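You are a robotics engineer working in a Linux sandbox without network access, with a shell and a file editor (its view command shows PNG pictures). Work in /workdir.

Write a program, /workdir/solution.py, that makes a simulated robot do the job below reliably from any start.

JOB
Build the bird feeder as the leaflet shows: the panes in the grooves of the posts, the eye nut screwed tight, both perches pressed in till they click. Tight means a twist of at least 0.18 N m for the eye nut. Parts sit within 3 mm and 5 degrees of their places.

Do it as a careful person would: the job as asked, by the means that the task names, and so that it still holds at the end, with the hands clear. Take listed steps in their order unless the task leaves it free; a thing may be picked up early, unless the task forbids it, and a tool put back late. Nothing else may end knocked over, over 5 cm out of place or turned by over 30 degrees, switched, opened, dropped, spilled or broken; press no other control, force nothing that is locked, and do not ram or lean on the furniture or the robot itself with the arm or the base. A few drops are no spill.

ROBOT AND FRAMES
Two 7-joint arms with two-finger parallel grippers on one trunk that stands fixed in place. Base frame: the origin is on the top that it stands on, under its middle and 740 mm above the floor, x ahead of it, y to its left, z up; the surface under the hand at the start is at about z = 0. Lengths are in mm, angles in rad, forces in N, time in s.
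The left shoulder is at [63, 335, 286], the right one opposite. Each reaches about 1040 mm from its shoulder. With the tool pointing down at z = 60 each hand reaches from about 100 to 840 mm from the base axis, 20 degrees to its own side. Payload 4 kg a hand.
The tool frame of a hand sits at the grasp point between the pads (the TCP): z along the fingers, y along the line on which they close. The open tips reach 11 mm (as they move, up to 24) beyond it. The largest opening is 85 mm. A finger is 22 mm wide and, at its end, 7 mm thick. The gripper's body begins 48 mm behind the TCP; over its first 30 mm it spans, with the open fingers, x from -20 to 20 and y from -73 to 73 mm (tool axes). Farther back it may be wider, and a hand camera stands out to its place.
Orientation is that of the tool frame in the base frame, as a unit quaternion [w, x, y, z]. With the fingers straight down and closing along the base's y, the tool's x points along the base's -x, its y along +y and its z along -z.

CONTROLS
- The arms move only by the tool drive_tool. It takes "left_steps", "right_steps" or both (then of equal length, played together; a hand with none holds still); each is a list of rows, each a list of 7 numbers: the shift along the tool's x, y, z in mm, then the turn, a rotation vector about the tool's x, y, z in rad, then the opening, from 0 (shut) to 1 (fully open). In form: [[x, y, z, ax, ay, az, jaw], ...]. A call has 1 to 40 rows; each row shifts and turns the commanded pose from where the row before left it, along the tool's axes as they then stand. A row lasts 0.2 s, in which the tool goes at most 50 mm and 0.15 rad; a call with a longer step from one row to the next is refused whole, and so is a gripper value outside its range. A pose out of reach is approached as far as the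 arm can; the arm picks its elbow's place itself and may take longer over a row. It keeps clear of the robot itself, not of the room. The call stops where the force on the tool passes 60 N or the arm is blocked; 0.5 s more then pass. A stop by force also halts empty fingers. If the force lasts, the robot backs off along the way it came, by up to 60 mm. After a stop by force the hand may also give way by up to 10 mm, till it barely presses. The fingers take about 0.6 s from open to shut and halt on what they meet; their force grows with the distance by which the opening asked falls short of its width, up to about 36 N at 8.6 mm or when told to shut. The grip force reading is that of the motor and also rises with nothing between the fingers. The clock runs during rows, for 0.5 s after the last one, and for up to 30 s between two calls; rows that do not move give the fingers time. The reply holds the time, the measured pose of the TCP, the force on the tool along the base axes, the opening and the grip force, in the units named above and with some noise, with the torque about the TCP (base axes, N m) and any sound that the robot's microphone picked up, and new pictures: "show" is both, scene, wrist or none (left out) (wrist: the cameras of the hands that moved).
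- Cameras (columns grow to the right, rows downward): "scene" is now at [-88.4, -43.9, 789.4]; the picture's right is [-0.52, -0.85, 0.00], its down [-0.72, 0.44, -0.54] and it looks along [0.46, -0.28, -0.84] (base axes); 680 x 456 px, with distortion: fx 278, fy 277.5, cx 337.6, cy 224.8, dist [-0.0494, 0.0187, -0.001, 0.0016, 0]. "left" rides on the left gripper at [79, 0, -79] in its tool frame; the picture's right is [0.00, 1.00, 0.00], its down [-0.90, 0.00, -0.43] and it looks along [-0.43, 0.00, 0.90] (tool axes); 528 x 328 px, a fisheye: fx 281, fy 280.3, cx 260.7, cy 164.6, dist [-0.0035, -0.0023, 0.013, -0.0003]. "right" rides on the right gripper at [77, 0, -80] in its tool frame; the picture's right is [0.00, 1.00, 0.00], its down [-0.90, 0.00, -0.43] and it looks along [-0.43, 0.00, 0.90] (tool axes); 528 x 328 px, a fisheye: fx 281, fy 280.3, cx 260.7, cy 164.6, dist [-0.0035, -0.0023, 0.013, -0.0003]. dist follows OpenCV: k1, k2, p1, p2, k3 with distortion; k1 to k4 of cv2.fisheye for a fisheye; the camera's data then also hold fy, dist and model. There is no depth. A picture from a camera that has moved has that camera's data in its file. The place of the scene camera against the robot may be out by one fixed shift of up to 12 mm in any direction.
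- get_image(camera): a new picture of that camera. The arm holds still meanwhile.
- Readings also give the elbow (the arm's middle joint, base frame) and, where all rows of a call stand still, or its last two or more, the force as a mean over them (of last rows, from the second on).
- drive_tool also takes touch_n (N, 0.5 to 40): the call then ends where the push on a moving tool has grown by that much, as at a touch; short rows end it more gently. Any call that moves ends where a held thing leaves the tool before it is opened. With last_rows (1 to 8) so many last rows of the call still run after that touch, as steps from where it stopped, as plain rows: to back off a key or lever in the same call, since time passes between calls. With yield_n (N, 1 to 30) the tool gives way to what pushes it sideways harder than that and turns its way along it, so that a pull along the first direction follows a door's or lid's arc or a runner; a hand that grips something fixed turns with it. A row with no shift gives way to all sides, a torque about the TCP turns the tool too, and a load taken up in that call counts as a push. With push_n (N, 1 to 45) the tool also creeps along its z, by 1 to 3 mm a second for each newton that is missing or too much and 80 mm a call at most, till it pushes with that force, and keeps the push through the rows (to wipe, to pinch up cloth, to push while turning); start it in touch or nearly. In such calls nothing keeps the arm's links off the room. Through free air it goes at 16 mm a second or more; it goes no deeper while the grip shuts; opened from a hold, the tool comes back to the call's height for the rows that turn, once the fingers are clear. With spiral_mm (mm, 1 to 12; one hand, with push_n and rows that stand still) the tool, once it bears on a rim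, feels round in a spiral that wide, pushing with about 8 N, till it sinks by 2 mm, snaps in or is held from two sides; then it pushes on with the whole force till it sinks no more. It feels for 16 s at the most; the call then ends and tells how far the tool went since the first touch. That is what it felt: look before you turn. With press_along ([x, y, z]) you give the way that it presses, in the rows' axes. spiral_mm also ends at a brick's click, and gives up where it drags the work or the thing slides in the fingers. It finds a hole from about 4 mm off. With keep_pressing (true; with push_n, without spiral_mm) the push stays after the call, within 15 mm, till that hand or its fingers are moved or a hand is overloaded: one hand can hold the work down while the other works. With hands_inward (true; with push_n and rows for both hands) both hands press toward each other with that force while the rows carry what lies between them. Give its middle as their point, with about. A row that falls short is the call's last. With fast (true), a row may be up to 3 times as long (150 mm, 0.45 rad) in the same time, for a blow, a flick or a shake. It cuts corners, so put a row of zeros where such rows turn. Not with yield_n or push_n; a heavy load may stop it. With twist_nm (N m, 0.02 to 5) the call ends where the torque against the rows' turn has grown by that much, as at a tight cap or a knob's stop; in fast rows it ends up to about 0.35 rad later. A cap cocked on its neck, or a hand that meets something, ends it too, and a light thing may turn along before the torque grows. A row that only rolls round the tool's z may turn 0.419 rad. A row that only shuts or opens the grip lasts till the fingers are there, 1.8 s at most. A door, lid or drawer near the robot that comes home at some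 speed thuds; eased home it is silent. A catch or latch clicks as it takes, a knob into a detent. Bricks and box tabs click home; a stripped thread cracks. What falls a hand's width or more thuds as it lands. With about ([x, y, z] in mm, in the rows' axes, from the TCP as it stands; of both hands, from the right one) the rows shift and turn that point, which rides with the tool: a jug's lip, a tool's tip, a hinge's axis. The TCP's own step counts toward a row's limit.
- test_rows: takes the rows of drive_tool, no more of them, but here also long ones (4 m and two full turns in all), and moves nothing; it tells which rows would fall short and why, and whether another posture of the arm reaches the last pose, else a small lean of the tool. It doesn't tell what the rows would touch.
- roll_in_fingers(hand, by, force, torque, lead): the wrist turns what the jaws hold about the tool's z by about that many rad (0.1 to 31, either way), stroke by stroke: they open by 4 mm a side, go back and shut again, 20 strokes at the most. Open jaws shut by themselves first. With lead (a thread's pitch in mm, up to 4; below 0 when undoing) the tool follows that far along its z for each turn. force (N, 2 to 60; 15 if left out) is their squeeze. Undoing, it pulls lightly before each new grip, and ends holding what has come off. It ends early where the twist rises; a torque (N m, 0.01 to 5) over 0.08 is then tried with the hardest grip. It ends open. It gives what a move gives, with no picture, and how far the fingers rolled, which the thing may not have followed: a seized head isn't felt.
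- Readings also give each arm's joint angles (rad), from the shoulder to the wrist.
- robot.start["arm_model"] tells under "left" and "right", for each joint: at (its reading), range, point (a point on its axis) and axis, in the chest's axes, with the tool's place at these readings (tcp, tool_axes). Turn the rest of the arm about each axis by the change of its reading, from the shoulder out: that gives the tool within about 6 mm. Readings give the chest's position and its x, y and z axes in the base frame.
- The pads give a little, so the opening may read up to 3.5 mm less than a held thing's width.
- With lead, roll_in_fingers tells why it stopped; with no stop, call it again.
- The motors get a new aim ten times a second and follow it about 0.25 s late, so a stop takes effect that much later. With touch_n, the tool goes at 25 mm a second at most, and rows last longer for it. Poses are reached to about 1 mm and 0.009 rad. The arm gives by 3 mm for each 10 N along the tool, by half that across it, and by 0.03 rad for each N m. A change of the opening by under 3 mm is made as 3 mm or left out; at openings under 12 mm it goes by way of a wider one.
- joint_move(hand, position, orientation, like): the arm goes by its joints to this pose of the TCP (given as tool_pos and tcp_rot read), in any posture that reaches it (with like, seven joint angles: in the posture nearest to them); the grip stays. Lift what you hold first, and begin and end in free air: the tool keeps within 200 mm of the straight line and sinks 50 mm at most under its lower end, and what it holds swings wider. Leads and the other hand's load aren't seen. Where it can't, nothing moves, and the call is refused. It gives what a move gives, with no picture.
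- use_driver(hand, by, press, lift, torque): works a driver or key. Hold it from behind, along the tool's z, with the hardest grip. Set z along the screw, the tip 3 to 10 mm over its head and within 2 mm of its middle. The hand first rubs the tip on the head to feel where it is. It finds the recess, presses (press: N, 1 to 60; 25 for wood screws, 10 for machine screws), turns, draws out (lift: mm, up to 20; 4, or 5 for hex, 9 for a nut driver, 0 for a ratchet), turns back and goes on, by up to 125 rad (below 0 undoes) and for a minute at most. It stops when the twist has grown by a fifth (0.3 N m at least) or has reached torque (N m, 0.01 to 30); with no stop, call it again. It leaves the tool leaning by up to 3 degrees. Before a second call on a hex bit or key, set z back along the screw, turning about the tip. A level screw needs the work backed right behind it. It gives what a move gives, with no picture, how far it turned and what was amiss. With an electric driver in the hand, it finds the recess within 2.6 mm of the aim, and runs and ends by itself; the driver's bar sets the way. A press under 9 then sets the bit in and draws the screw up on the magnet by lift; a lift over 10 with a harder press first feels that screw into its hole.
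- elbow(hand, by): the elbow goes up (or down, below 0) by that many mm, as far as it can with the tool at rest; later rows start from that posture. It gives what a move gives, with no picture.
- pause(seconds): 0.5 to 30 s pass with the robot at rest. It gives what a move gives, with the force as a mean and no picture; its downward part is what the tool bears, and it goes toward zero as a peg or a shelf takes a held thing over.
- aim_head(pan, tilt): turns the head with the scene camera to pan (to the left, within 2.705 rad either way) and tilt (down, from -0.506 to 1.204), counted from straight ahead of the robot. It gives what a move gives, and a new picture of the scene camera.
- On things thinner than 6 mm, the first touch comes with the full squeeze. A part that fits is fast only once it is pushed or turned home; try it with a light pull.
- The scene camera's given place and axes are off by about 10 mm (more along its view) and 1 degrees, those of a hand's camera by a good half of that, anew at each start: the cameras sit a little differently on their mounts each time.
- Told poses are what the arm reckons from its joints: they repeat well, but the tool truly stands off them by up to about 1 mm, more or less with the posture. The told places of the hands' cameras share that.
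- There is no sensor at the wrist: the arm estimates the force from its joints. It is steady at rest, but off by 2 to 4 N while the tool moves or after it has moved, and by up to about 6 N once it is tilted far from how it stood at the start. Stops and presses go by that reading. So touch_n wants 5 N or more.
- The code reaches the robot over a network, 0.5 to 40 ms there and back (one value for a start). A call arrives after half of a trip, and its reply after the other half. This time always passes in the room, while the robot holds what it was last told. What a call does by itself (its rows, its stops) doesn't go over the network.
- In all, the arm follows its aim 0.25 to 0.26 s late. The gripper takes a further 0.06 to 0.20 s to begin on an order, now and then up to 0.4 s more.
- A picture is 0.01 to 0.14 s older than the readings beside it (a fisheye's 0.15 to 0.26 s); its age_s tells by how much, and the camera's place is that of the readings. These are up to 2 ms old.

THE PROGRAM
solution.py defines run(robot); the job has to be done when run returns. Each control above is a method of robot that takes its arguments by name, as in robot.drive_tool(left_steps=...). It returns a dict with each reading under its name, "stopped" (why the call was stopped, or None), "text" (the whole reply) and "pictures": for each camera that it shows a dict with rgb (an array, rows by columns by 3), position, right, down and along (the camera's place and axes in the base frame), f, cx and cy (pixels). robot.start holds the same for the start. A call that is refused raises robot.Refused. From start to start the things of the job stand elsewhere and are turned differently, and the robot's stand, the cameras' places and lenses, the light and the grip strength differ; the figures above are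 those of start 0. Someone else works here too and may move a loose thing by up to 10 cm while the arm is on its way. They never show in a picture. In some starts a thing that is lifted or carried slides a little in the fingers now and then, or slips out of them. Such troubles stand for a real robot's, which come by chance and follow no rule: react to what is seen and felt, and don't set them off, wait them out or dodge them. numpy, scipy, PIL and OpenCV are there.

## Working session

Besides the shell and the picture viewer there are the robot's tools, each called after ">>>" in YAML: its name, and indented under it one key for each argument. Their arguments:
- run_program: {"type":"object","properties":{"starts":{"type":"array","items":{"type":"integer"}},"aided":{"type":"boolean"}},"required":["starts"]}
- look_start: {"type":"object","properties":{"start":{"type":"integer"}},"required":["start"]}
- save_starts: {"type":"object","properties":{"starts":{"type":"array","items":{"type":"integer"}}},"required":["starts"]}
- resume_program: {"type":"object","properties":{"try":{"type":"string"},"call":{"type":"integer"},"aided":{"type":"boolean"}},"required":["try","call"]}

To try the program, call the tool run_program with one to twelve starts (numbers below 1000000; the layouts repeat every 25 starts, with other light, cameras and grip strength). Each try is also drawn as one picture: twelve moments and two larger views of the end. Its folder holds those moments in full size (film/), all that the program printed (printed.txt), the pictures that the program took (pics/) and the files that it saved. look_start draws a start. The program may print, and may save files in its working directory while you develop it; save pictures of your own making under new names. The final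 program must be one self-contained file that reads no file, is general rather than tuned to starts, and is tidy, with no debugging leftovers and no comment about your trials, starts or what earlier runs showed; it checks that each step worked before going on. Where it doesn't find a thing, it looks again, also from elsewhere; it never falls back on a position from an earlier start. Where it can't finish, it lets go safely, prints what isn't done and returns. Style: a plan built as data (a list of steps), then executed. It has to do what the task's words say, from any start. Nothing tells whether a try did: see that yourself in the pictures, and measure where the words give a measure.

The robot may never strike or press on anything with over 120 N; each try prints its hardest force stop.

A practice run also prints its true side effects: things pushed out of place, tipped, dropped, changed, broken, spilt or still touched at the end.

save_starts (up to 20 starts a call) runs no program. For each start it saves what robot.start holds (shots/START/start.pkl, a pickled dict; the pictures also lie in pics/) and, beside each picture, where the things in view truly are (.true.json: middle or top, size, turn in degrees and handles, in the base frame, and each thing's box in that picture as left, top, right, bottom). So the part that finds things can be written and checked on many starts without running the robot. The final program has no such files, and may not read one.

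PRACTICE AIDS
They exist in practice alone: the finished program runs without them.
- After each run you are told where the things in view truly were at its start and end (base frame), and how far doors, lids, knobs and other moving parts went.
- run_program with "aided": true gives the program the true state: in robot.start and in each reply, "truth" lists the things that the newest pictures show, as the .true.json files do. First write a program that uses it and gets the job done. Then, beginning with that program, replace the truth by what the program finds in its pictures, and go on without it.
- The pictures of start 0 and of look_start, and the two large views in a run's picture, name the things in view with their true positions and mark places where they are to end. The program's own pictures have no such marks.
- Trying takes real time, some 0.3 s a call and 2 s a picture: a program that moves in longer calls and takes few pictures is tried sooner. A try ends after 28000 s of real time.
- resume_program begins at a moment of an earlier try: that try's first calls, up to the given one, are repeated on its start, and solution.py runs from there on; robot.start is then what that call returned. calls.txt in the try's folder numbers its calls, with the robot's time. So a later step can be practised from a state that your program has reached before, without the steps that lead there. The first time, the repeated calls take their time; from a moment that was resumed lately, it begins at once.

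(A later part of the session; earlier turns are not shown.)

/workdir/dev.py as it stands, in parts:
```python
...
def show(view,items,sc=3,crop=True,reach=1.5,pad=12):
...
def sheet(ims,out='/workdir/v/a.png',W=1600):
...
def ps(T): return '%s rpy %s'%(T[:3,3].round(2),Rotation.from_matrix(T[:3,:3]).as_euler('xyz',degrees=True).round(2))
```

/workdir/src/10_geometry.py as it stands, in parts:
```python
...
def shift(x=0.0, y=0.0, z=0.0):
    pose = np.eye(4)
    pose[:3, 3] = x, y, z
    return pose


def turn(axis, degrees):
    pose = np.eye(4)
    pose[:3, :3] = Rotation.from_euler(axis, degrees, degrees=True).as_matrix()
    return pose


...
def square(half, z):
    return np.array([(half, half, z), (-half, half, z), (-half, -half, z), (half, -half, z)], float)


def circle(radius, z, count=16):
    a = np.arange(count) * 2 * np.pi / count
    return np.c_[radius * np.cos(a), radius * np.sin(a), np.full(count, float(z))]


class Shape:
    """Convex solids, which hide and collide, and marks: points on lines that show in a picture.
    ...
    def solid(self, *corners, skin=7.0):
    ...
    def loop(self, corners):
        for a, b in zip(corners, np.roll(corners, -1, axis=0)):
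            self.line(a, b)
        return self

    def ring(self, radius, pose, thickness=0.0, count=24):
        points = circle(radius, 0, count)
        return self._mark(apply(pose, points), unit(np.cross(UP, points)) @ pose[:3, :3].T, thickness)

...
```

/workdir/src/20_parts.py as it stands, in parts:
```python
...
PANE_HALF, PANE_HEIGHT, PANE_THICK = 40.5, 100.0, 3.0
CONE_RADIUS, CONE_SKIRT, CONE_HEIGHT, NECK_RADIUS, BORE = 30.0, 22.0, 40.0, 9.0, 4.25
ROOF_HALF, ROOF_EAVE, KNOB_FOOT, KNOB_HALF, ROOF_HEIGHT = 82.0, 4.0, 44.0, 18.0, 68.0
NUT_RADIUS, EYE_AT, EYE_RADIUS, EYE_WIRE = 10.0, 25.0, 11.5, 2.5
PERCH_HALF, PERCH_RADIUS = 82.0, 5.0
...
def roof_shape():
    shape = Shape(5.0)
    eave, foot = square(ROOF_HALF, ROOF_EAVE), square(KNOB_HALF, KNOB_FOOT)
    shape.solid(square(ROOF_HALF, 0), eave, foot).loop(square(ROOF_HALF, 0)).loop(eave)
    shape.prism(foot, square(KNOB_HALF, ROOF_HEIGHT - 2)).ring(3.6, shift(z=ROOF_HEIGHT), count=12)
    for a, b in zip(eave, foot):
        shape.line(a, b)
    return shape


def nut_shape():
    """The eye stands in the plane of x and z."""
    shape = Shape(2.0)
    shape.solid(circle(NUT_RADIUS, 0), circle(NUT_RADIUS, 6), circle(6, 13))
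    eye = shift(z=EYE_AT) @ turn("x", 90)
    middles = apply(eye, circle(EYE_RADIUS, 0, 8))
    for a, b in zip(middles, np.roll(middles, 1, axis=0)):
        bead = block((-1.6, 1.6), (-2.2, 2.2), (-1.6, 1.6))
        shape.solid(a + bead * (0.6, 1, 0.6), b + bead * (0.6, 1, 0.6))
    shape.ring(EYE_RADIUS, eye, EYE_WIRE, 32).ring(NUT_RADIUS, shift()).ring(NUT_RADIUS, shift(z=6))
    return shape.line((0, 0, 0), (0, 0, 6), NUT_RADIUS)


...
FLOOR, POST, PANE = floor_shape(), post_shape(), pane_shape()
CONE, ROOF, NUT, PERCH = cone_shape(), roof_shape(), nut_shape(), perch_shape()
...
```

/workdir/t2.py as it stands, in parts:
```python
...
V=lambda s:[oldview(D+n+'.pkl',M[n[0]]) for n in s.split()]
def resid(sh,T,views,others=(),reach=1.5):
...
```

View /workdir/v/a.png

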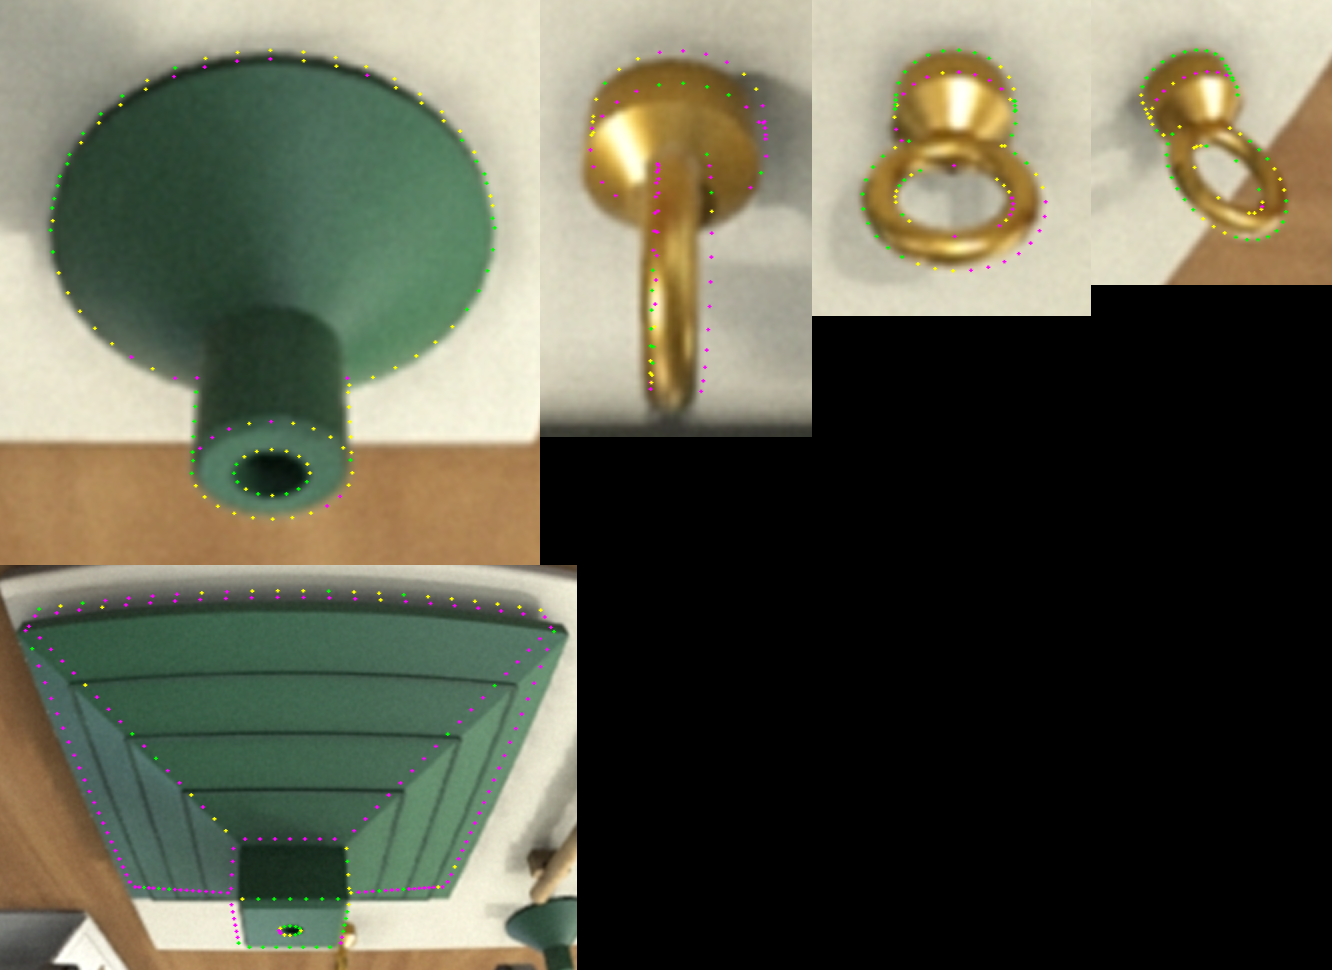

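```bash
cd /workdir; python3 - <<'E'
import re
s=open('src/20_parts.py').read()
s=s.replace("ROOF_HALF, ROOF_EAVE, KNOB_FOOT, KNOB_HALF, ROOF_HEIGHT = 82.0, 4.0, 44.0, 18.0, 68.0","ROOF_HALF, ROOF_EAVE, KNOB_FOOT, KNOB_HALF, ROOF_HEIGHT = 82.0, 6.0, 46.0, 17.0, 68.0")
s=s.replace("""    eave, foot = square(ROOF_HALF, ROOF_EAVE), square(KNOB_HALF, KNOB_FOOT)
    shape.solid(square(ROOF_HALF, 0), eave, foot).loop(square(ROOF_HALF, 0)).loop(eave)
""","""    under, eave, foot = square(ROOF_HALF, ROOF_EAVE), square(ROOF_HALF, ROOF_EAVE + 4), square(KNOB_HALF, KNOB_FOOT)
    shape.solid(under, eave, foot).solid(square(35, 0), square(35, ROOF_EAVE + 1)).loop(under).loop(eave)
""")
s=s.replace("40.0, 9.0, 4.25","40.0, 8.7, 4.2").replace("10.0, 25.0, 11.5, 2.5","10.0, 25.0, 11.0, 2.5").replace("circle(NUT_RADIUS, 6), circle(6, 13)","circle(NUT_RADIUS, 8), circle(6, 14)").replace("ring(NUT_RADIUS, shift(z=6))","ring(NUT_RADIUS, shift(z=8))").replace("(0, 0, 6), NUT_RADIUS","(0, 0, 8), NUT_RADIUS")
open('src/20_parts.py','w').write(s)
E
cat > t3.py <<'E'
from t2 import *
LV=V('L13 L15 L17 L18 L19 L21 L22 L23 L24 L25 L26 L27 L28')
T,q=fit(ROOF,shift(474,121,8)@turn('z',89),LV,(3,3,0,0,0,3),reaches=(3,2,1.5)); print(ps(T),q); resid(ROOF,T,LV,(),2.5)
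ims=[show(v,[(ROOF,T)],2) for v in V('L25 L22')]
RV=V(' '.join('R%02d'%i for i in range(17)))
P=[(POST,shift(x,y,10)@turn('z',a)) for x,y,a in[(640,-581,95),(633,-516,95),(627,-451,185),(621,-387,5)]]
P+=[(PANE,shift(x-2.5,y,8)@turn('z',95)@turn('x',3)) for x,y in[(423,-441),(434,-565),(522,-432),(534,-555)]]
rack=(Shape().box((87,119),(-120,120),(0,26)),shift(526,-494)@turn('z',5))
for i,(sh,T) in enumerate(P):
    o=P[:i]+P[i+1:]+[rack]; T,q=fit(sh,T,RV,(2,2,.5,2,2,3),o,reaches=(3,2,1.5)); P[i]=(sh,T); print(ps(T),q)
resid(*P[1],RV,[P[0],P[2],rack])
ims+=[show(v,P,2) for v in V('R11 R13')]
sheet(ims)
E
python3 t3.py
```

```text
[474.   121.17   8.  ] rpy [-0.   -0.   89.21] 0.7658745617452279
  line [-82.  -0.   6.] [0. 1. 0.] d [-0.14  0.   -0.09] 14
  line [  0. -82.   6.] [1. 0. 0.] d [ 0.   -0.08 -0.  ] 52
  line [82.  0.  6.] [0. 1. 0.] d [-0.  0.  0.] 22
  line [-0. 82. 10.] [1. 0. 0.] d [ 0.   -0.29  1.68] 166
  line [-82.  -0.  10.] [0. 1. 0.] d [-0.04 -0.    1.94] 178
  line [  0. -82.  10.] [1. 0. 0.] d [ 0.   -0.13  1.87] 169
  line [82.  0. 10.] [0. 1. 0.] d [-0.05 -0.    1.76] 218
  line [-17.  -0.  46.] [0. 1. 0.] d [-0.09 -0.    0.2 ] 25
  line [  0. -17.  46.] [1. 0. 0.] d [ 0.    0.12 -0.02] 40
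  line [-0. 17. 66.] [1. 0. 0.] d [-0.   -0.78  1.28] 48
  line [-17.  -0.  66.] [0. 1. 0.] d [ 0.14 -0.    0.04] 40
  line [  0. -17.  66.] [1. 0. 0.] d [ 0.   -0.28  0.28] 47
  line [17.  0. 66.] [0. 1. 0.] d [-0.39  0.    0.07] 50
  line [-17.  17.  56.] [0. 0. 1.] d [ 0.17 -0.58 -0.  ] 8
  line [-17. -17.  56.] [0. 0. 1.] d [-0.09 -0.37 -0.  ] 15
  line [ 17. -17.  56.] [0. 0. 1.] d [0.09 0.14 0.  ] 10
  ring [-0.  0. 68.] R 3.6 0.0 dR,dz [-0.27  0.07] 123
  line [49.5 49.5 28. ] [0.7 0.7 0.4] d [ 1.03 -0.12  1.63] 44
  line [-49.5  49.5  28. ] [0.7 0.7 0.4] d [-0.6   0.17  1.39] 129
  line [-49.5 -49.5  28. ] [0.7 0.7 0.4] d [-0.23 -0.36  1.05] 122
  line [ 49.5 -49.5  28. ] [0.7 0.7 0.4] d [ 0.14 -0.37  0.92] 173
[ 638.36 -581.02    9.59] rpy [ 0.16 -0.11 95.06] 0.9174883238194084
[ 632.23 -516.32    9.45] rpy [ 0.15 -0.13 95.26] 0.9138702460850112
[ 626.21 -451.89    9.42] rpy [   0.02   -0.13 -174.45] 0.9433872502378687
[ 619.98 -386.91    9.63] rpy [0.16 0.19 5.8 ] 0.8907363420427553
[ 418.84 -441.48    7.95] rpy [ 3.2  -0.22 95.55] 0.7441104792851341
[ 430.41 -565.36    7.65] rpy [ 3.37  0.16 95.3 ] 0.740139211136891
[ 520.   -432.12    7.15] rpy [ 1.91  0.05 95.57] 0.7622895622895622
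[ 531.53 -555.46    7.31] rpy [ 2.13 -0.13 95.36] 0.7893738140417458
  line [ -0.  -9. 131.] [1. 0. 0.] d [-0.    0.01 -0.11] 41
  line [  9.   -5.5 131. ] [0. 1. 0.] d [-0.07  0.    0.22] 19
  line [  7.  -2. 131.] [1. 0. 0.] d [ 0.    0.12 -0.2 ] 12
  line [  5.   0. 131.] [0. 1. 0.] d [0.   0.   0.06] 10
  line [  7.   2. 131.] [1. 0. 0.] d [-0.   -0.05  0.2 ] 11
  line [  9.    5.5 131. ] [0. 1. 0.] d [-0.12  0.    0.09] 18
  line [  5.5   9.  131. ] [1. 0. 0.] d [ 0.   -0.03 -0.02] 23
  line [  2.   7. 131.] [0. 1. 0.] d [ 0.11 -0.    0.48] 9
  line [  0.   5. 131.] [1. 0. 0.] d [ 0.    0.12 -0.15] 11
  line [ -2.   7. 131.] [0. 1. 0.] d [0.07 0.   0.16] 10
  line [ -5.5   9.  131. ] [1. 0. 0.] d [ 0.   -0.01 -0.08] 22
  line [ -9.   0. 131.] [0. 1. 0.] d [-0.02 -0.    0.  ] 63
  line [-9.  -9.  72.5] [0. 0. 1.] d [0.06 0.07 0.  ] 173
  line [ 9.  -9.  72.5] [0. 0. 1.] d [-0.33  0.31 -0.  ] 99
  line [ 9.  -2.  72.5] [0. 0. 1.] d [-0.25  0.08  0.  ] 30
  line [ 9.   2.  72.5] [0. 0. 1.] d [-0.05  0.09  0.  ] 50
  line [ 9.   9.  72.5] [0. 0. 1.] d [-0.17 -0.12 -0.  ] 176
  line [ 2.   9.  72.5] [0. 0. 1.] d [-0.08 -0.18 -0.  ] 127
  line [-2.   9.  72.5] [0. 0. 1.] d [ 0.17 -0.03 -0.  ] 133
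  line [-9.   9.  72.5] [0. 0. 1.] d [ 0.02 -0.44 -0.  ] 205
```

View /workdir/v/a.png

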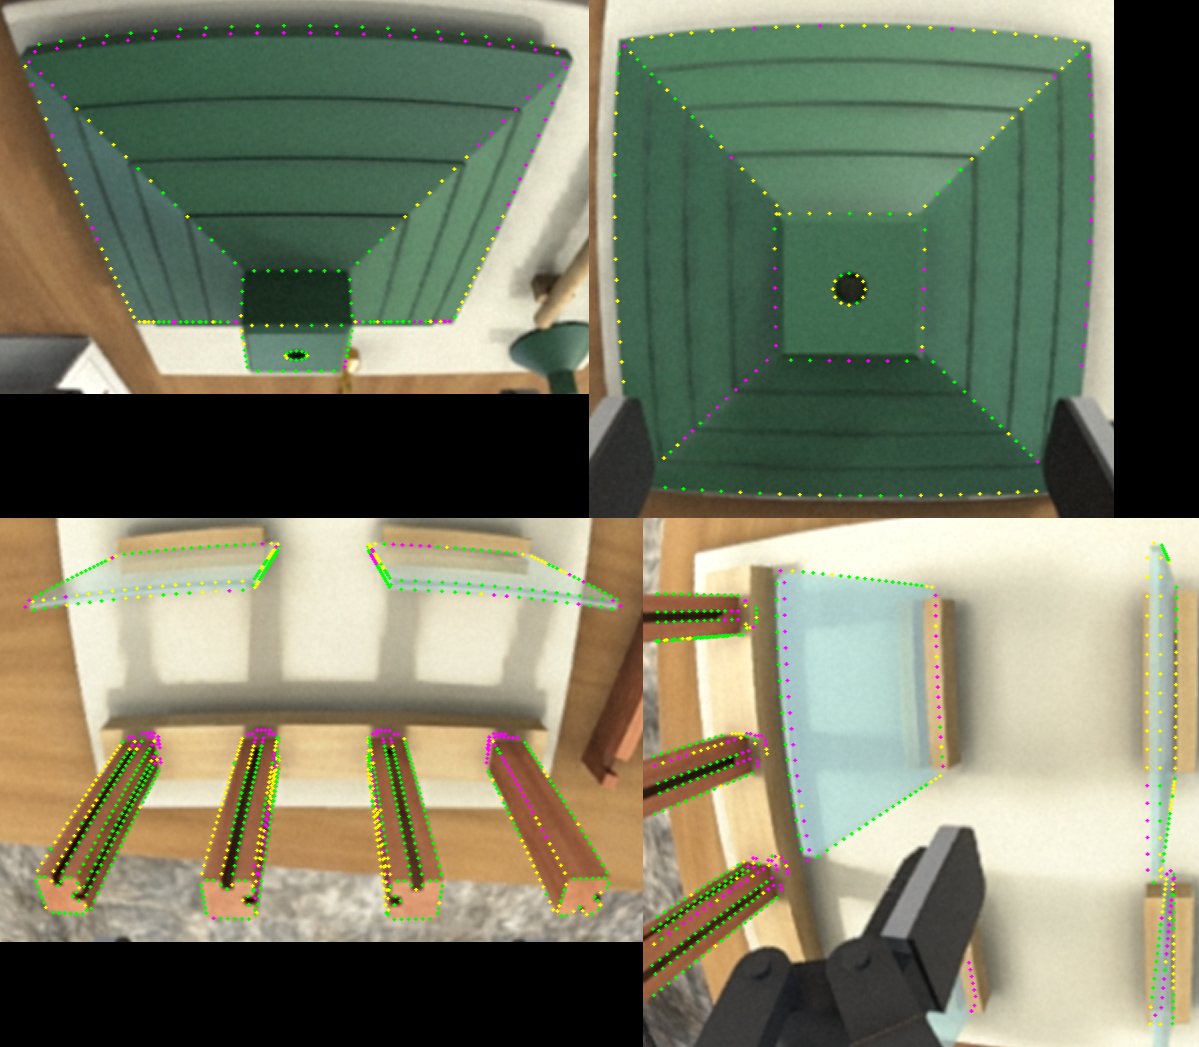

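```bash
cd /workdir && ls && cat src/10_geometry.py src/20_parts.py src/30_vision.py
```

```text
ba0.py
ba1.py
cal0.pkl
delta0_L.npy
delta0_R.npy
dev.py
e1.py
e2.py
e3.py
geo.py
lay.py
lib0.py
mont.py
pics
runs
shots
solution.py
src
start0
t1.py
t2.py
t3.py
v
"""Builds the bird feeder of the leaflet with the right arm, guided by its hand camera.

Lengths are in mm. A pose is a 4 x 4 matrix; angles given to helpers are in degrees.
"""
import itertools

import cv2
import numpy as np
from scipy.optimize import least_squares
from scipy.spatial import ConvexHull, cKDTree
from scipy.spatial.transform import Rotation


# ---------------------------------------------------------------- poses

def shift(x=0.0, y=0.0, z=0.0):
    pose = np.eye(4)
    pose[:3, 3] = x, y, z
    return pose


def turn(axis, degrees):
    pose = np.eye(4)
    pose[:3, :3] = Rotation.from_euler(axis, degrees, degrees=True).as_matrix()
    return pose


def twist(step):
    """The pose of a shift (mm) and a rotation vector (rad)."""
    pose = shift(*step[:3])
    pose[:3, :3] = cv2.Rodrigues(np.array(step[3:6], float))[0]
    return pose


def untwist(pose):
    return np.r_[pose[:3, 3], Rotation.from_matrix(pose[:3, :3]).as_rotvec()]


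def inv(pose):
    out = np.eye(4)
    out[:3, :3] = pose[:3, :3].T
    out[:3, 3] = -pose[:3, 3] @ pose[:3, :3]
    return out


def apply(pose, points):
    return np.asarray(points, float) @ pose[:3, :3].T + pose[:3, 3]


def unit(vectors):
    return vectors / (np.linalg.norm(vectors, axis=-1, keepdims=True) + 1e-12)


def wrap(degrees, period=360.0):
    return (degrees + period / 2) % period - period / 2


def heading(vector):
    return np.degrees(np.arctan2(vector[1], vector[0]))


def angle_between(a, b):
    return np.degrees(np.arccos(np.clip(unit(a) @ unit(b), -1, 1)))


def blend(a, b, share):
    """The pose part of the way from a to b: straight in place, even in turn."""
    pose = a @ twist(np.r_[0, 0, 0, share * untwist(inv(a) @ b)[3:]])
    pose[:3, 3] = a[:3, 3] + share * (b[:3, 3] - a[:3, 3])
    return pose


def raised(pose, by):
    return shift(z=by) @ pose


DOWN = turn("y", 180)
UP = np.array([0.0, 0.0, 1.0])


# ---------------------------------------------------------------- shapes

def block(x, y, z):
    return np.array(list(itertools.product(x, y, z)), float)


def square(half, z):
    return np.array([(half, half, z), (-half, half, z), (-half, -half, z), (half, -half, z)], float)


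def circle(radius, z, count=16):
    a = np.arange(count) * 2 * np.pi / count
    return np.c_[radius * np.cos(a), radius * np.sin(a), np.full(count, float(z))]


class Shape:
    """Convex solids, which hide and collide, and marks: points on lines that show in a picture.

    A mark with a radius lies on the middle line of a round bar and stands for one side of its outline.
    """

    def __init__(self, spacing=3.0):
        self.spacing = spacing
        self.solids, self.balls = [], []
        self.skin = np.zeros((0, 3))
        self.marks = np.zeros((0, 8))

    def solid(self, *corners, skin=7.0):
        corners = np.vstack(corners)
        hull = ConvexHull(corners)
        _, first = np.unique(hull.equations.round(4), axis=0, return_index=True)
        self.solids.append(hull.equations[first])
        middle = (corners.min(0) + corners.max(0)) / 2
        self.balls.append((middle, np.linalg.norm(corners - middle, axis=1).max()))
        points = []
        for a, b, c in corners[hull.simplices]:
            n = int(max(map(np.linalg.norm, (a - b, b - c, c - a))) / skin) + 1
            i, j = np.triu_indices(n + 1)
            points.append(a + np.outer(i, b - a) / n + np.outer(j - i, c - a) / n)
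        points = np.vstack([corners] + points)
        _, first = np.unique(np.round(points / (0.8 * skin)), axis=0, return_index=True)
        self.skin = np.vstack([self.skin, corners, points[first]])
        return self

    def _mark(self, points, tangents, radius):
        for side in {radius, -radius}:
            label = self.marks[-1, 7] + 1 if len(self.marks) else 0
            rows = np.c_[points, np.broadcast_to(tangents, points.shape),
                         np.full(len(points), side), np.full(len(points), label)]
            self.marks = np.vstack([self.marks, rows])
        return self

    def line(self, a, b, radius=0.0):
        a, b = np.array(a, float), np.array(b, float)
        length = np.linalg.norm(b - a)
        n = int(np.clip(length / self.spacing + 0.3, 1, 12 + length / (3 * self.spacing)))
        margin = min(0.5, 1.2 / length)
        shares = margin + (1 - 2 * margin) * (np.arange(n) + 0.5) / n
        return self._mark(a + np.outer(shares, b - a), unit(b - a), radius)

    def loop(self, corners):
        for a, b in zip(corners, np.roll(corners, -1, axis=0)):
            self.line(a, b)
        return self

    def ring(self, radius, pose, thickness=0.0, count=24):
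        points = circle(radius, 0, count)
        return self._mark(apply(pose, points), unit(np.cross(UP, points)) @ pose[:3, :3].T, thickness)

    def prism(self, low, high):
        """A solid between two outlines, with all its edges marked."""
        self.solid(low, high).loop(low).loop(high)
        for a, b in zip(low, high):
            self.line(a, b)
        return self

    def box(self, x, y, z):
        corners = block(x, y, z)
        return self.prism(corners[[0, 2, 6, 4]], corners[[1, 3, 7, 5]])

    def distance(self, points, within=40.0):
        """How far the nearest of the points is from the solids; it never tells too much."""
        best = within
        for planes, (middle, radius) in zip(self.solids, self.balls):
            near = points[np.sum((points - middle) ** 2, axis=1) < (radius + max(best, 0)) ** 2]
            if len(near):
                best = min(best, (near @ planes[:, :3].T + planes[:, 3]).max(1).min())
        return best

    def hides(self, eye, points, grow):
        """Which points are hidden from the eye by the solids, grown by so much."""
        hidden = np.zeros(len(points), bool)
        rays = points - eye
        ways = unit(rays)
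        for planes, (middle, radius) in zip(self.solids, self.balls):
            along = ways @ (middle - eye)
            near = np.flatnonzero(np.sum((middle - eye) ** 2) - along ** 2 < (radius + 2 * abs(grow)) ** 2)
            if not len(near):
                continue
            rate = rays[near] @ planes[:, :3].T
            rate[np.abs(rate) < 1e-9] = 1e-9
            cut = (grow - planes[:, :3] @ eye - planes[:, 3]) / rate
            enter = np.where(rate < 0, cut, 0).max(1).clip(0)
            leave = np.where(rate > 0, cut, 1).min(1).clip(None, 1)
            hidden[near] |= enter < leave
        return hidden


# ---------------------------------------------------------------- the kit

DECK, RAIL_TOP, WALL_TOP, ROD_TOP, ROD_RADIUS = 18.0, 33.0, 30.0, 201.0, 3.0
SOCKET_AT, SOCKET_HALF = 46.0, 6.0
NOTCH_AT, NOTCH_HALF, NOTCH_FLOOR, RAIL_AT = 108.0, 5.3, 22.0, 70.0
POST_LENGTH, POST_HALF, TENON, TENON_HALF, GROOVE_HALF, GROOVE_DEPTH = 131.0, 9.0, 12.0, 5.7, 2.0, 4.0
PANE_HALF, PANE_HEIGHT, PANE_THICK = 40.5, 100.0, 3.0
CONE_RADIUS, CONE_SKIRT, CONE_HEIGHT, NECK_RADIUS, BORE = 30.0, 22.0, 40.0, 8.7, 4.2
ROOF_HALF, ROOF_EAVE, KNOB_FOOT, KNOB_HALF, ROOF_HEIGHT = 82.0, 6.0, 46.0, 17.0, 68.0
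NUT_RADIUS, EYE_AT, EYE_RADIUS, EYE_WIRE = 10.0, 25.0, 11.0, 2.5
PERCH_HALF, PERCH_RADIUS = 82.0, 5.0
BOARD_TOP = 8.0
SIDES = (-1, 1)


def floor_shape():
    """The rod stands on the origin; the rails run along x."""
    shape = Shape(4.0)
    inner, outer = NOTCH_AT - NOTCH_HALF, NOTCH_AT + NOTCH_HALF
    shape.solid(block((-75, 75), (-65, 65), (0, DECK)), skin=12)
    shape.solid(circle(ROD_RADIUS, DECK, 8), circle(ROD_RADIUS, ROD_TOP, 8), skin=4)
    shape.line((0, 0, ROD_TOP - 20), (0, 0, ROD_TOP - 2), ROD_RADIUS)
    for side in SIDES:
        y = (side * (RAIL_AT - 5), side * (RAIL_AT + 5))
        shape.solid(block((-122, 122), y, (0, NOTCH_FLOOR)))
        shape.solid(block((side * 75, side * 83), (-65, 65), (0, WALL_TOP)))
        for x in ((-122, -outer), (-inner, inner), (outer, 122)):
            shape.solid(block(x, y, (NOTCH_FLOOR - 1, RAIL_TOP)))
            shape.loop(block(x, y, (RAIL_TOP,))[[0, 1, 3, 2]])
        for x in (75, 83):
            shape.line((side * x, -62, WALL_TOP), (side * x, 62, WALL_TOP))
        for other in SIDES:
            shape.loop(square(SOCKET_HALF, DECK) + (side * SOCKET_AT, other * SOCKET_AT, 0))
    return shape


def post_shape():
    """The foot of the tenon is the origin; the grooves face +x and +y."""
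    shape = Shape(3.0)
    h, g, deep = POST_HALF, GROOVE_HALF, POST_HALF - GROOVE_DEPTH
    shape.solid(square(h, TENON), square(h, POST_LENGTH)).solid(square(TENON_HALF, 0), square(TENON_HALF, TENON + 1))
    outline = [(-h, -h), (h, -h), (h, -g), (deep, -g), (deep, g), (h, g),
               (h, h), (g, h), (g, deep), (-g, deep), (-g, h), (-h, h)]
    shape.loop(np.array([(x, y, POST_LENGTH) for x, y in outline]))
    shape.loop(np.array([(x, y, TENON) for x, y in outline]))
    for x, y in outline:
        if h in (abs(x), abs(y)):
            shape.line((x, y, TENON + 2), (x, y, POST_LENGTH))
    return shape.loop(square(TENON_HALF, 0))


def pane_shape():
    """The middle of the lower edge is the origin; y is across the glass."""
    return Shape(4.0).box((-PANE_HALF, PANE_HALF), (-PANE_THICK / 2, PANE_THICK / 2), (0, PANE_HEIGHT))


def cone_shape():
    shape = Shape(2.5)
    shape.solid(circle(CONE_RADIUS, 0), circle(CONE_RADIUS, 2), circle(NECK_RADIUS, CONE_SKIRT))
    shape.solid(circle(NECK_RADIUS, CONE_SKIRT - 1), circle(NECK_RADIUS, CONE_HEIGHT))
    shape.ring(CONE_RADIUS, shift(), count=48).ring(CONE_RADIUS, shift(z=2), count=48)
    shape.ring(NECK_RADIUS, shift(z=CONE_HEIGHT)).ring(BORE, shift(z=CONE_HEIGHT), count=16)
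    return shape.line((0, 0, CONE_SKIRT + 2), (0, 0, CONE_HEIGHT), NECK_RADIUS)


def roof_shape():
    shape = Shape(5.0)
    under, eave, foot = square(ROOF_HALF, ROOF_EAVE), square(ROOF_HALF, ROOF_EAVE + 4), square(KNOB_HALF, KNOB_FOOT)
    shape.solid(under, eave, foot).solid(square(35, 0), square(35, ROOF_EAVE + 1)).loop(under).loop(eave)
    shape.prism(foot, square(KNOB_HALF, ROOF_HEIGHT - 2)).ring(3.6, shift(z=ROOF_HEIGHT), count=12)
    for a, b in zip(eave, foot):
        shape.line(a, b)
    return shape


def nut_shape():
    """The eye stands in the plane of x and z."""
    shape = Shape(2.0)
    shape.solid(circle(NUT_RADIUS, 0), circle(NUT_RADIUS, 8), circle(6, 14))
    eye = shift(z=EYE_AT) @ turn("x", 90)
    middles = apply(eye, circle(EYE_RADIUS, 0, 8))
    for a, b in zip(middles, np.roll(middles, 1, axis=0)):
        bead = block((-1.6, 1.6), (-2.2, 2.2), (-1.6, 1.6))
        shape.solid(a + bead * (0.6, 1, 0.6), b + bead * (0.6, 1, 0.6))
    shape.ring(EYE_RADIUS, eye, EYE_WIRE, 32).ring(NUT_RADIUS, shift()).ring(NUT_RADIUS, shift(z=8))
    return shape.line((0, 0, 0), (0, 0, 8), NUT_RADIUS)


def perch_shape():
    """It lies along x, about the origin."""
    shape = Shape(3.0)
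    ends = [shift(x=side * PERCH_HALF) @ turn("y", 90) for side in SIDES]
    shape.solid(*(apply(end, circle(PERCH_RADIUS, 0, 12)) for end in ends), skin=5)
    for end in ends:
        shape.ring(PERCH_RADIUS, end, count=14)
    return shape.line((-PERCH_HALF, 0, 0), (PERCH_HALF, 0, 0), PERCH_RADIUS)


def fingertip(gap):
    """How far the tips reach beyond the grasp point at this opening."""
    return np.sqrt(57.2 ** 2 - (gap / 2 - 4.9) ** 2) - 32.4


def hand_shape(gap):
    """The gripper with its camera and the wrist, in the tool frame."""
    shape = Shape()
    half, tip = gap / 2, fingertip(gap)
    knuckle = (62 + 0.3 * gap - 0.0027 * gap ** 2, -64 - 0.27 * gap)
    for s in SIDES:
        shape.solid(block((-11, 11), (s * half, s * (half + 7)), (tip - 38, tip)), skin=4)
        shape.solid(block((-8, 8), (s * (half + 6), s * (half + 13.5)), (tip - 42, tip - 7)), skin=4)
        heel = [(half + 1, tip - 39), (half + 27, tip - 42), (half + 32, tip - 47)]
        shape.solid([(x, s * y, z) for x in (-14, 14) for y, z in
                     heel + [knuckle, (knuckle[0] - 4, knuckle[1] - 7), (34, -93), (8, -76)]])
        shape.solid([(x, s * y, z) for x in (-20, 20) for y, z in
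                     [(half + 1, tip - 41), (half + 15, tip - 43), (20, -80), (7, -76)]])
    shape.solid(block((-20, 20), (-25, 25), (-48,)), block((-20, 20), (-42, 42), (-80, -102)))
    shape.solid(circle(39, -100, 12), circle(47, -190, 12), circle(47, -340, 12), skin=11)
    shape.solid([(x, y, z) for y in (-16, 16) for x, z in ((68, -94), (90, -83), (99, -104), (77, -115))])
    shape.solid([(x, y, z) for y in (-7, 7) for x, z in ((36, -118), (36, -126), (72, -103), (74, -110))])
    shape.solid(block((35, 74), (-47, 47), (-140, -167)), skin=10)
    return shape.solid(block((-62, -36), (-20, 20), (-83, -118)), skin=10)


FLOOR, POST, PANE = floor_shape(), post_shape(), pane_shape()
CONE, ROOF, NUT, PERCH = cone_shape(), roof_shape(), nut_shape(), perch_shape()
HANDS = {}


def hand(gap):
    gap = int(np.clip(round(gap / 2) * 2, 0, 86))
    if gap not in HANDS:
        HANDS[gap] = hand_shape(gap)
    return HANDS[gap]


# ---------------------------------------------------------------- pictures

TCP_IN_CAMERA = np.array([[0, 1, 0, 0.24], [-0.9027, 0, -0.4303, 35.14], [-0.4303, 0, 0.9027, 105.14], [0, 0, 0, 1]])


class View:
    """A picture of a hand's fisheye camera. The mount holds the error of the camera's told place."""

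    def __init__(self, picture, tool, gap, mount):
        self.rgb = np.asarray(picture["rgb"], np.float32)
        self.smooth = cv2.GaussianBlur(self.rgb, (0, 0), 0.6)
        self.told = shift(*picture["position"])
        axes = np.array([picture[key] for key in ("right", "down", "along")]).T
        self.told[:3, :3] = Rotation.from_matrix(axes).as_matrix()
        self.focal = np.array([picture["f"], picture["fy"]])
        self.centre = np.array([picture["cx"], picture["cy"]])
        self.lens = np.array(picture["dist"])
        self.size = np.array(self.rgb.shape[1::-1])
        self.tool, self.gap, self.mount = tool, gap, mount

    @property
    def camera(self):
        return self.told @ twist(self.mount)

    def _spread(self, angle):
        k, a = self.lens, angle ** 2
        return 1 + a * (k[0] + a * (k[1] + a * (k[2] + a * k[3])))

    def project(self, points, camera=None):
        local = apply(inv(self.camera if camera is None else camera), points)
        off = np.hypot(local[..., 0], local[..., 1]) + 1e-9
        angle = np.arctan2(off, local[..., 2])
        return local[..., :2] * (angle * self._spread(angle) / off)[..., None] * self.focal + self.centre

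    def rays(self, pixels):
        flat = (np.asarray(pixels, float) - self.centre) / self.focal
        seen = np.linalg.norm(flat, axis=-1) + 1e-9
        angle = seen
        for _ in range(6):
            angle = seen / self._spread(angle)
        local = np.concatenate([flat * (np.sin(angle) / seen)[..., None], np.cos(angle)[..., None]], axis=-1)
        return local @ self.camera[:3, :3].T

    def inside(self, pixels, margin=4):
        return np.all((pixels > margin) & (pixels < self.size - 1 - margin), axis=-1)

    def hidden(self, points, others):
        eye = self.camera[:3, 3]
        out = np.zeros(len(points), bool)
        for shape, pose, grow in [(fingers(self.gap), self.tool, 1.0)] + [(*other, 0.5) for other in others]:
            back = inv(pose)
            out |= shape.hides(apply(back, eye), apply(back, points), grow)
        return out

    def outline(self, shape, pose, others=()):
        """The marks of a shape that this picture shows: their places on it, pixels, normals and labels."""
        eye = apply(inv(pose), self.camera[:3, 3])
        points, tangents, radii, labels = np.split(shape.marks, [3, 6, 7], axis=1)
        sight = eye - points
        sight -= tangents * np.sum(sight * tangents, axis=1, keepdims=True)
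        lean = (radii / (np.linalg.norm(sight, axis=1, keepdims=True) + 1e-9)).clip(-1, 1)
        points = points + radii * (unit(np.cross(tangents, sight)) * np.sqrt(1 - lean ** 2) + unit(sight) * lean)
        pixels = self.project(apply(pose, points))
        run = self.project(apply(pose, points + 0.1 * tangents)) - pixels
        scale = 0.1 * self.focal[0] / np.linalg.norm(points - eye, axis=1)
        keep = self.inside(pixels) & (np.linalg.norm(run, axis=1) > 0.12 * scale)
        keep[keep] = ~shape.hides(eye, points[keep], -0.12)
        keep[keep] = ~self.hidden(apply(pose, points[keep]), others)
        return points[keep], pixels[keep], unit(run[keep])[:, ::-1] * (1, -1), labels[keep, 0]

    def edges(self, pixels, normals, reach):
        """How far along its normal the likeliest edge lies from each pixel, and how clear it is (0 to 1)."""
        steps = np.arange(-reach - 1.0, reach + 1.01, 0.5)
        line = pixels[:, None] + steps[:, None] * normals[:, None]
        sideways = normals[:, None, ::-1] * (1, -1)
        colours = sum(cv2.remap(self.smooth, (line + side * sideways).astype(np.float32), None, cv2.INTER_CUBIC,
                                borderMode=cv2.BORDER_REPLICATE) for side in (-1, 0, 1)) / 3
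        slope = np.linalg.norm(colours[:, 2:] - colours[:, :-2], axis=2)
        before, here, after = slope[:, :-2], slope[:, 1:-1], slope[:, 2:]
        steps = steps[2:-2]
        merit = np.sqrt(here) * (here >= before) * (here > after) * np.exp(-0.5 * (steps / (0.7 * reach)) ** 2)
        rows, best = np.arange(len(pixels)), merit.argmax(1)
        a, b, c = before[rows, best], here[rows, best], after[rows, best]
        offset = steps[best] + 0.25 * ((c - a) / np.maximum(2 * b - a - c, 1e-6)).clip(-1, 1)
        return offset, ((b - 3.0) / 12.0).clip(0, 1) * (merit.max(1) > 0)


FINGERS = {}


def fingers(gap):
    """The part of the hand that its own camera sees."""
    whole = hand(gap)
    if whole not in FINGERS:
        FINGERS[whole] = Shape()
        FINGERS[whole].solids, FINGERS[whole].balls = whole.solids[:9], whole.balls[:9]
    return FINGERS[whole]


def crowding(pixels, normals, labels):
    """For each mark, the distance across to the nearest other line that runs beside it."""
    room = np.full(len(pixels), 9.0)
    i, j = cKDTree(pixels).query_pairs(12.0, output_type="ndarray").T
    beside = (labels[i] != labels[j]) & (np.abs(np.sum(normals[i] * normals[j], axis=1)) > 0.95)
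    i, j = i[beside], j[beside]
    across = np.abs(np.sum((pixels[i] - pixels[j]) * normals[i], axis=1))
    apart = across > 0.15
    np.minimum.at(room, np.r_[i[apart], j[apart]], np.r_[across[apart], across[apart]])
    return room


def match(view, shape, pose, others, reach):
    """Pairs the marks of a shape with edges in a picture: points, edge pixels, normals and weights."""
    points, pixels, normals, labels = view.outline(shape, pose, others)
    if not len(points):
        return points, pixels, normals, np.zeros(0), np.zeros(0)
    offset, clear = view.edges(pixels, normals, reach)
    apart = ((crowding(pixels, normals, labels) - 1.0) / 2.5).clip(0.3, 1)
    per_line = np.bincount(labels.astype(int))[labels.astype(int)]
    weight = clear * apart * (1 + per_line / 6.0) ** -0.5
    return points, pixels + offset[:, None] * normals, normals, weight, (np.abs(offset) < 1.2) * (clear > 0.15)


def solve(residuals, start, slack, softness):
    """Robust least squares about zero; slack is how far each unknown may be expected from it."""
    x = start.copy()
    for _ in range(3):
        r = residuals(x)
        steps = np.diag(slack.clip(None, 1.0) * 1e-3)
        jacobian = np.array([(residuals(x + step)[0] - r[0]) / step.sum() for step in steps]).T
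        weight = r[1] ** 2 / (1 + (r[0] / softness) ** 2) / 0.4 ** 2
        normal = jacobian.T @ (jacobian * weight[:, None]) + np.diag(slack ** -2.0)
        x = x - np.linalg.solve(normal, jacobian.T @ (weight * r[0]) + x / slack ** 2)
    return x


def fit(shape, pose, views, slack, others=(), reaches=(5, 3, 2, 1.5), pivot=None, mount=None):
    """Refines a pose on the edges in some pictures; returns it and the share of its marks that were found.

    The slack (mm, then degrees) holds along the axes of the pivot, a pose that is the shape's own if left out.
    With a mount, that is refined too, in place.
    """
    pivot = pose if pivot is None else pivot
    rest = inv(pivot) @ pose
    slack = np.r_[slack[:3], np.radians(slack[3:])] + 1e-4
    x = np.zeros(6)
    if mount is not None:
        slack, x = np.r_[slack, 8, 8, 8, 0.015, 0.015, 0.015], np.r_[x, mount]
    found = np.zeros(0)
    for reach in reaches:
        pairs = [(view, *match(view, shape, pivot @ twist(x) @ rest, others, reach)) for view in views]
        found = np.concatenate([pair[5] for pair in pairs])
        weights = np.concatenate([pair[4] for pair in pairs])

        def residuals(x):
            trial = pivot @ twist(x) @ rest
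            return np.concatenate([
                np.sum((view.project(apply(trial, points), None if mount is None else view.told @ twist(x[6:]))
                        - edges) * normals, axis=1) for view, points, edges, normals, _, _ in pairs]), weights

        x = solve(residuals, x, slack, 0.3 * reach)
        if mount is not None:
            mount[:] = x[6:]
    return pivot @ twist(x) @ rest, found.sum() / max(len(found), 12)
```

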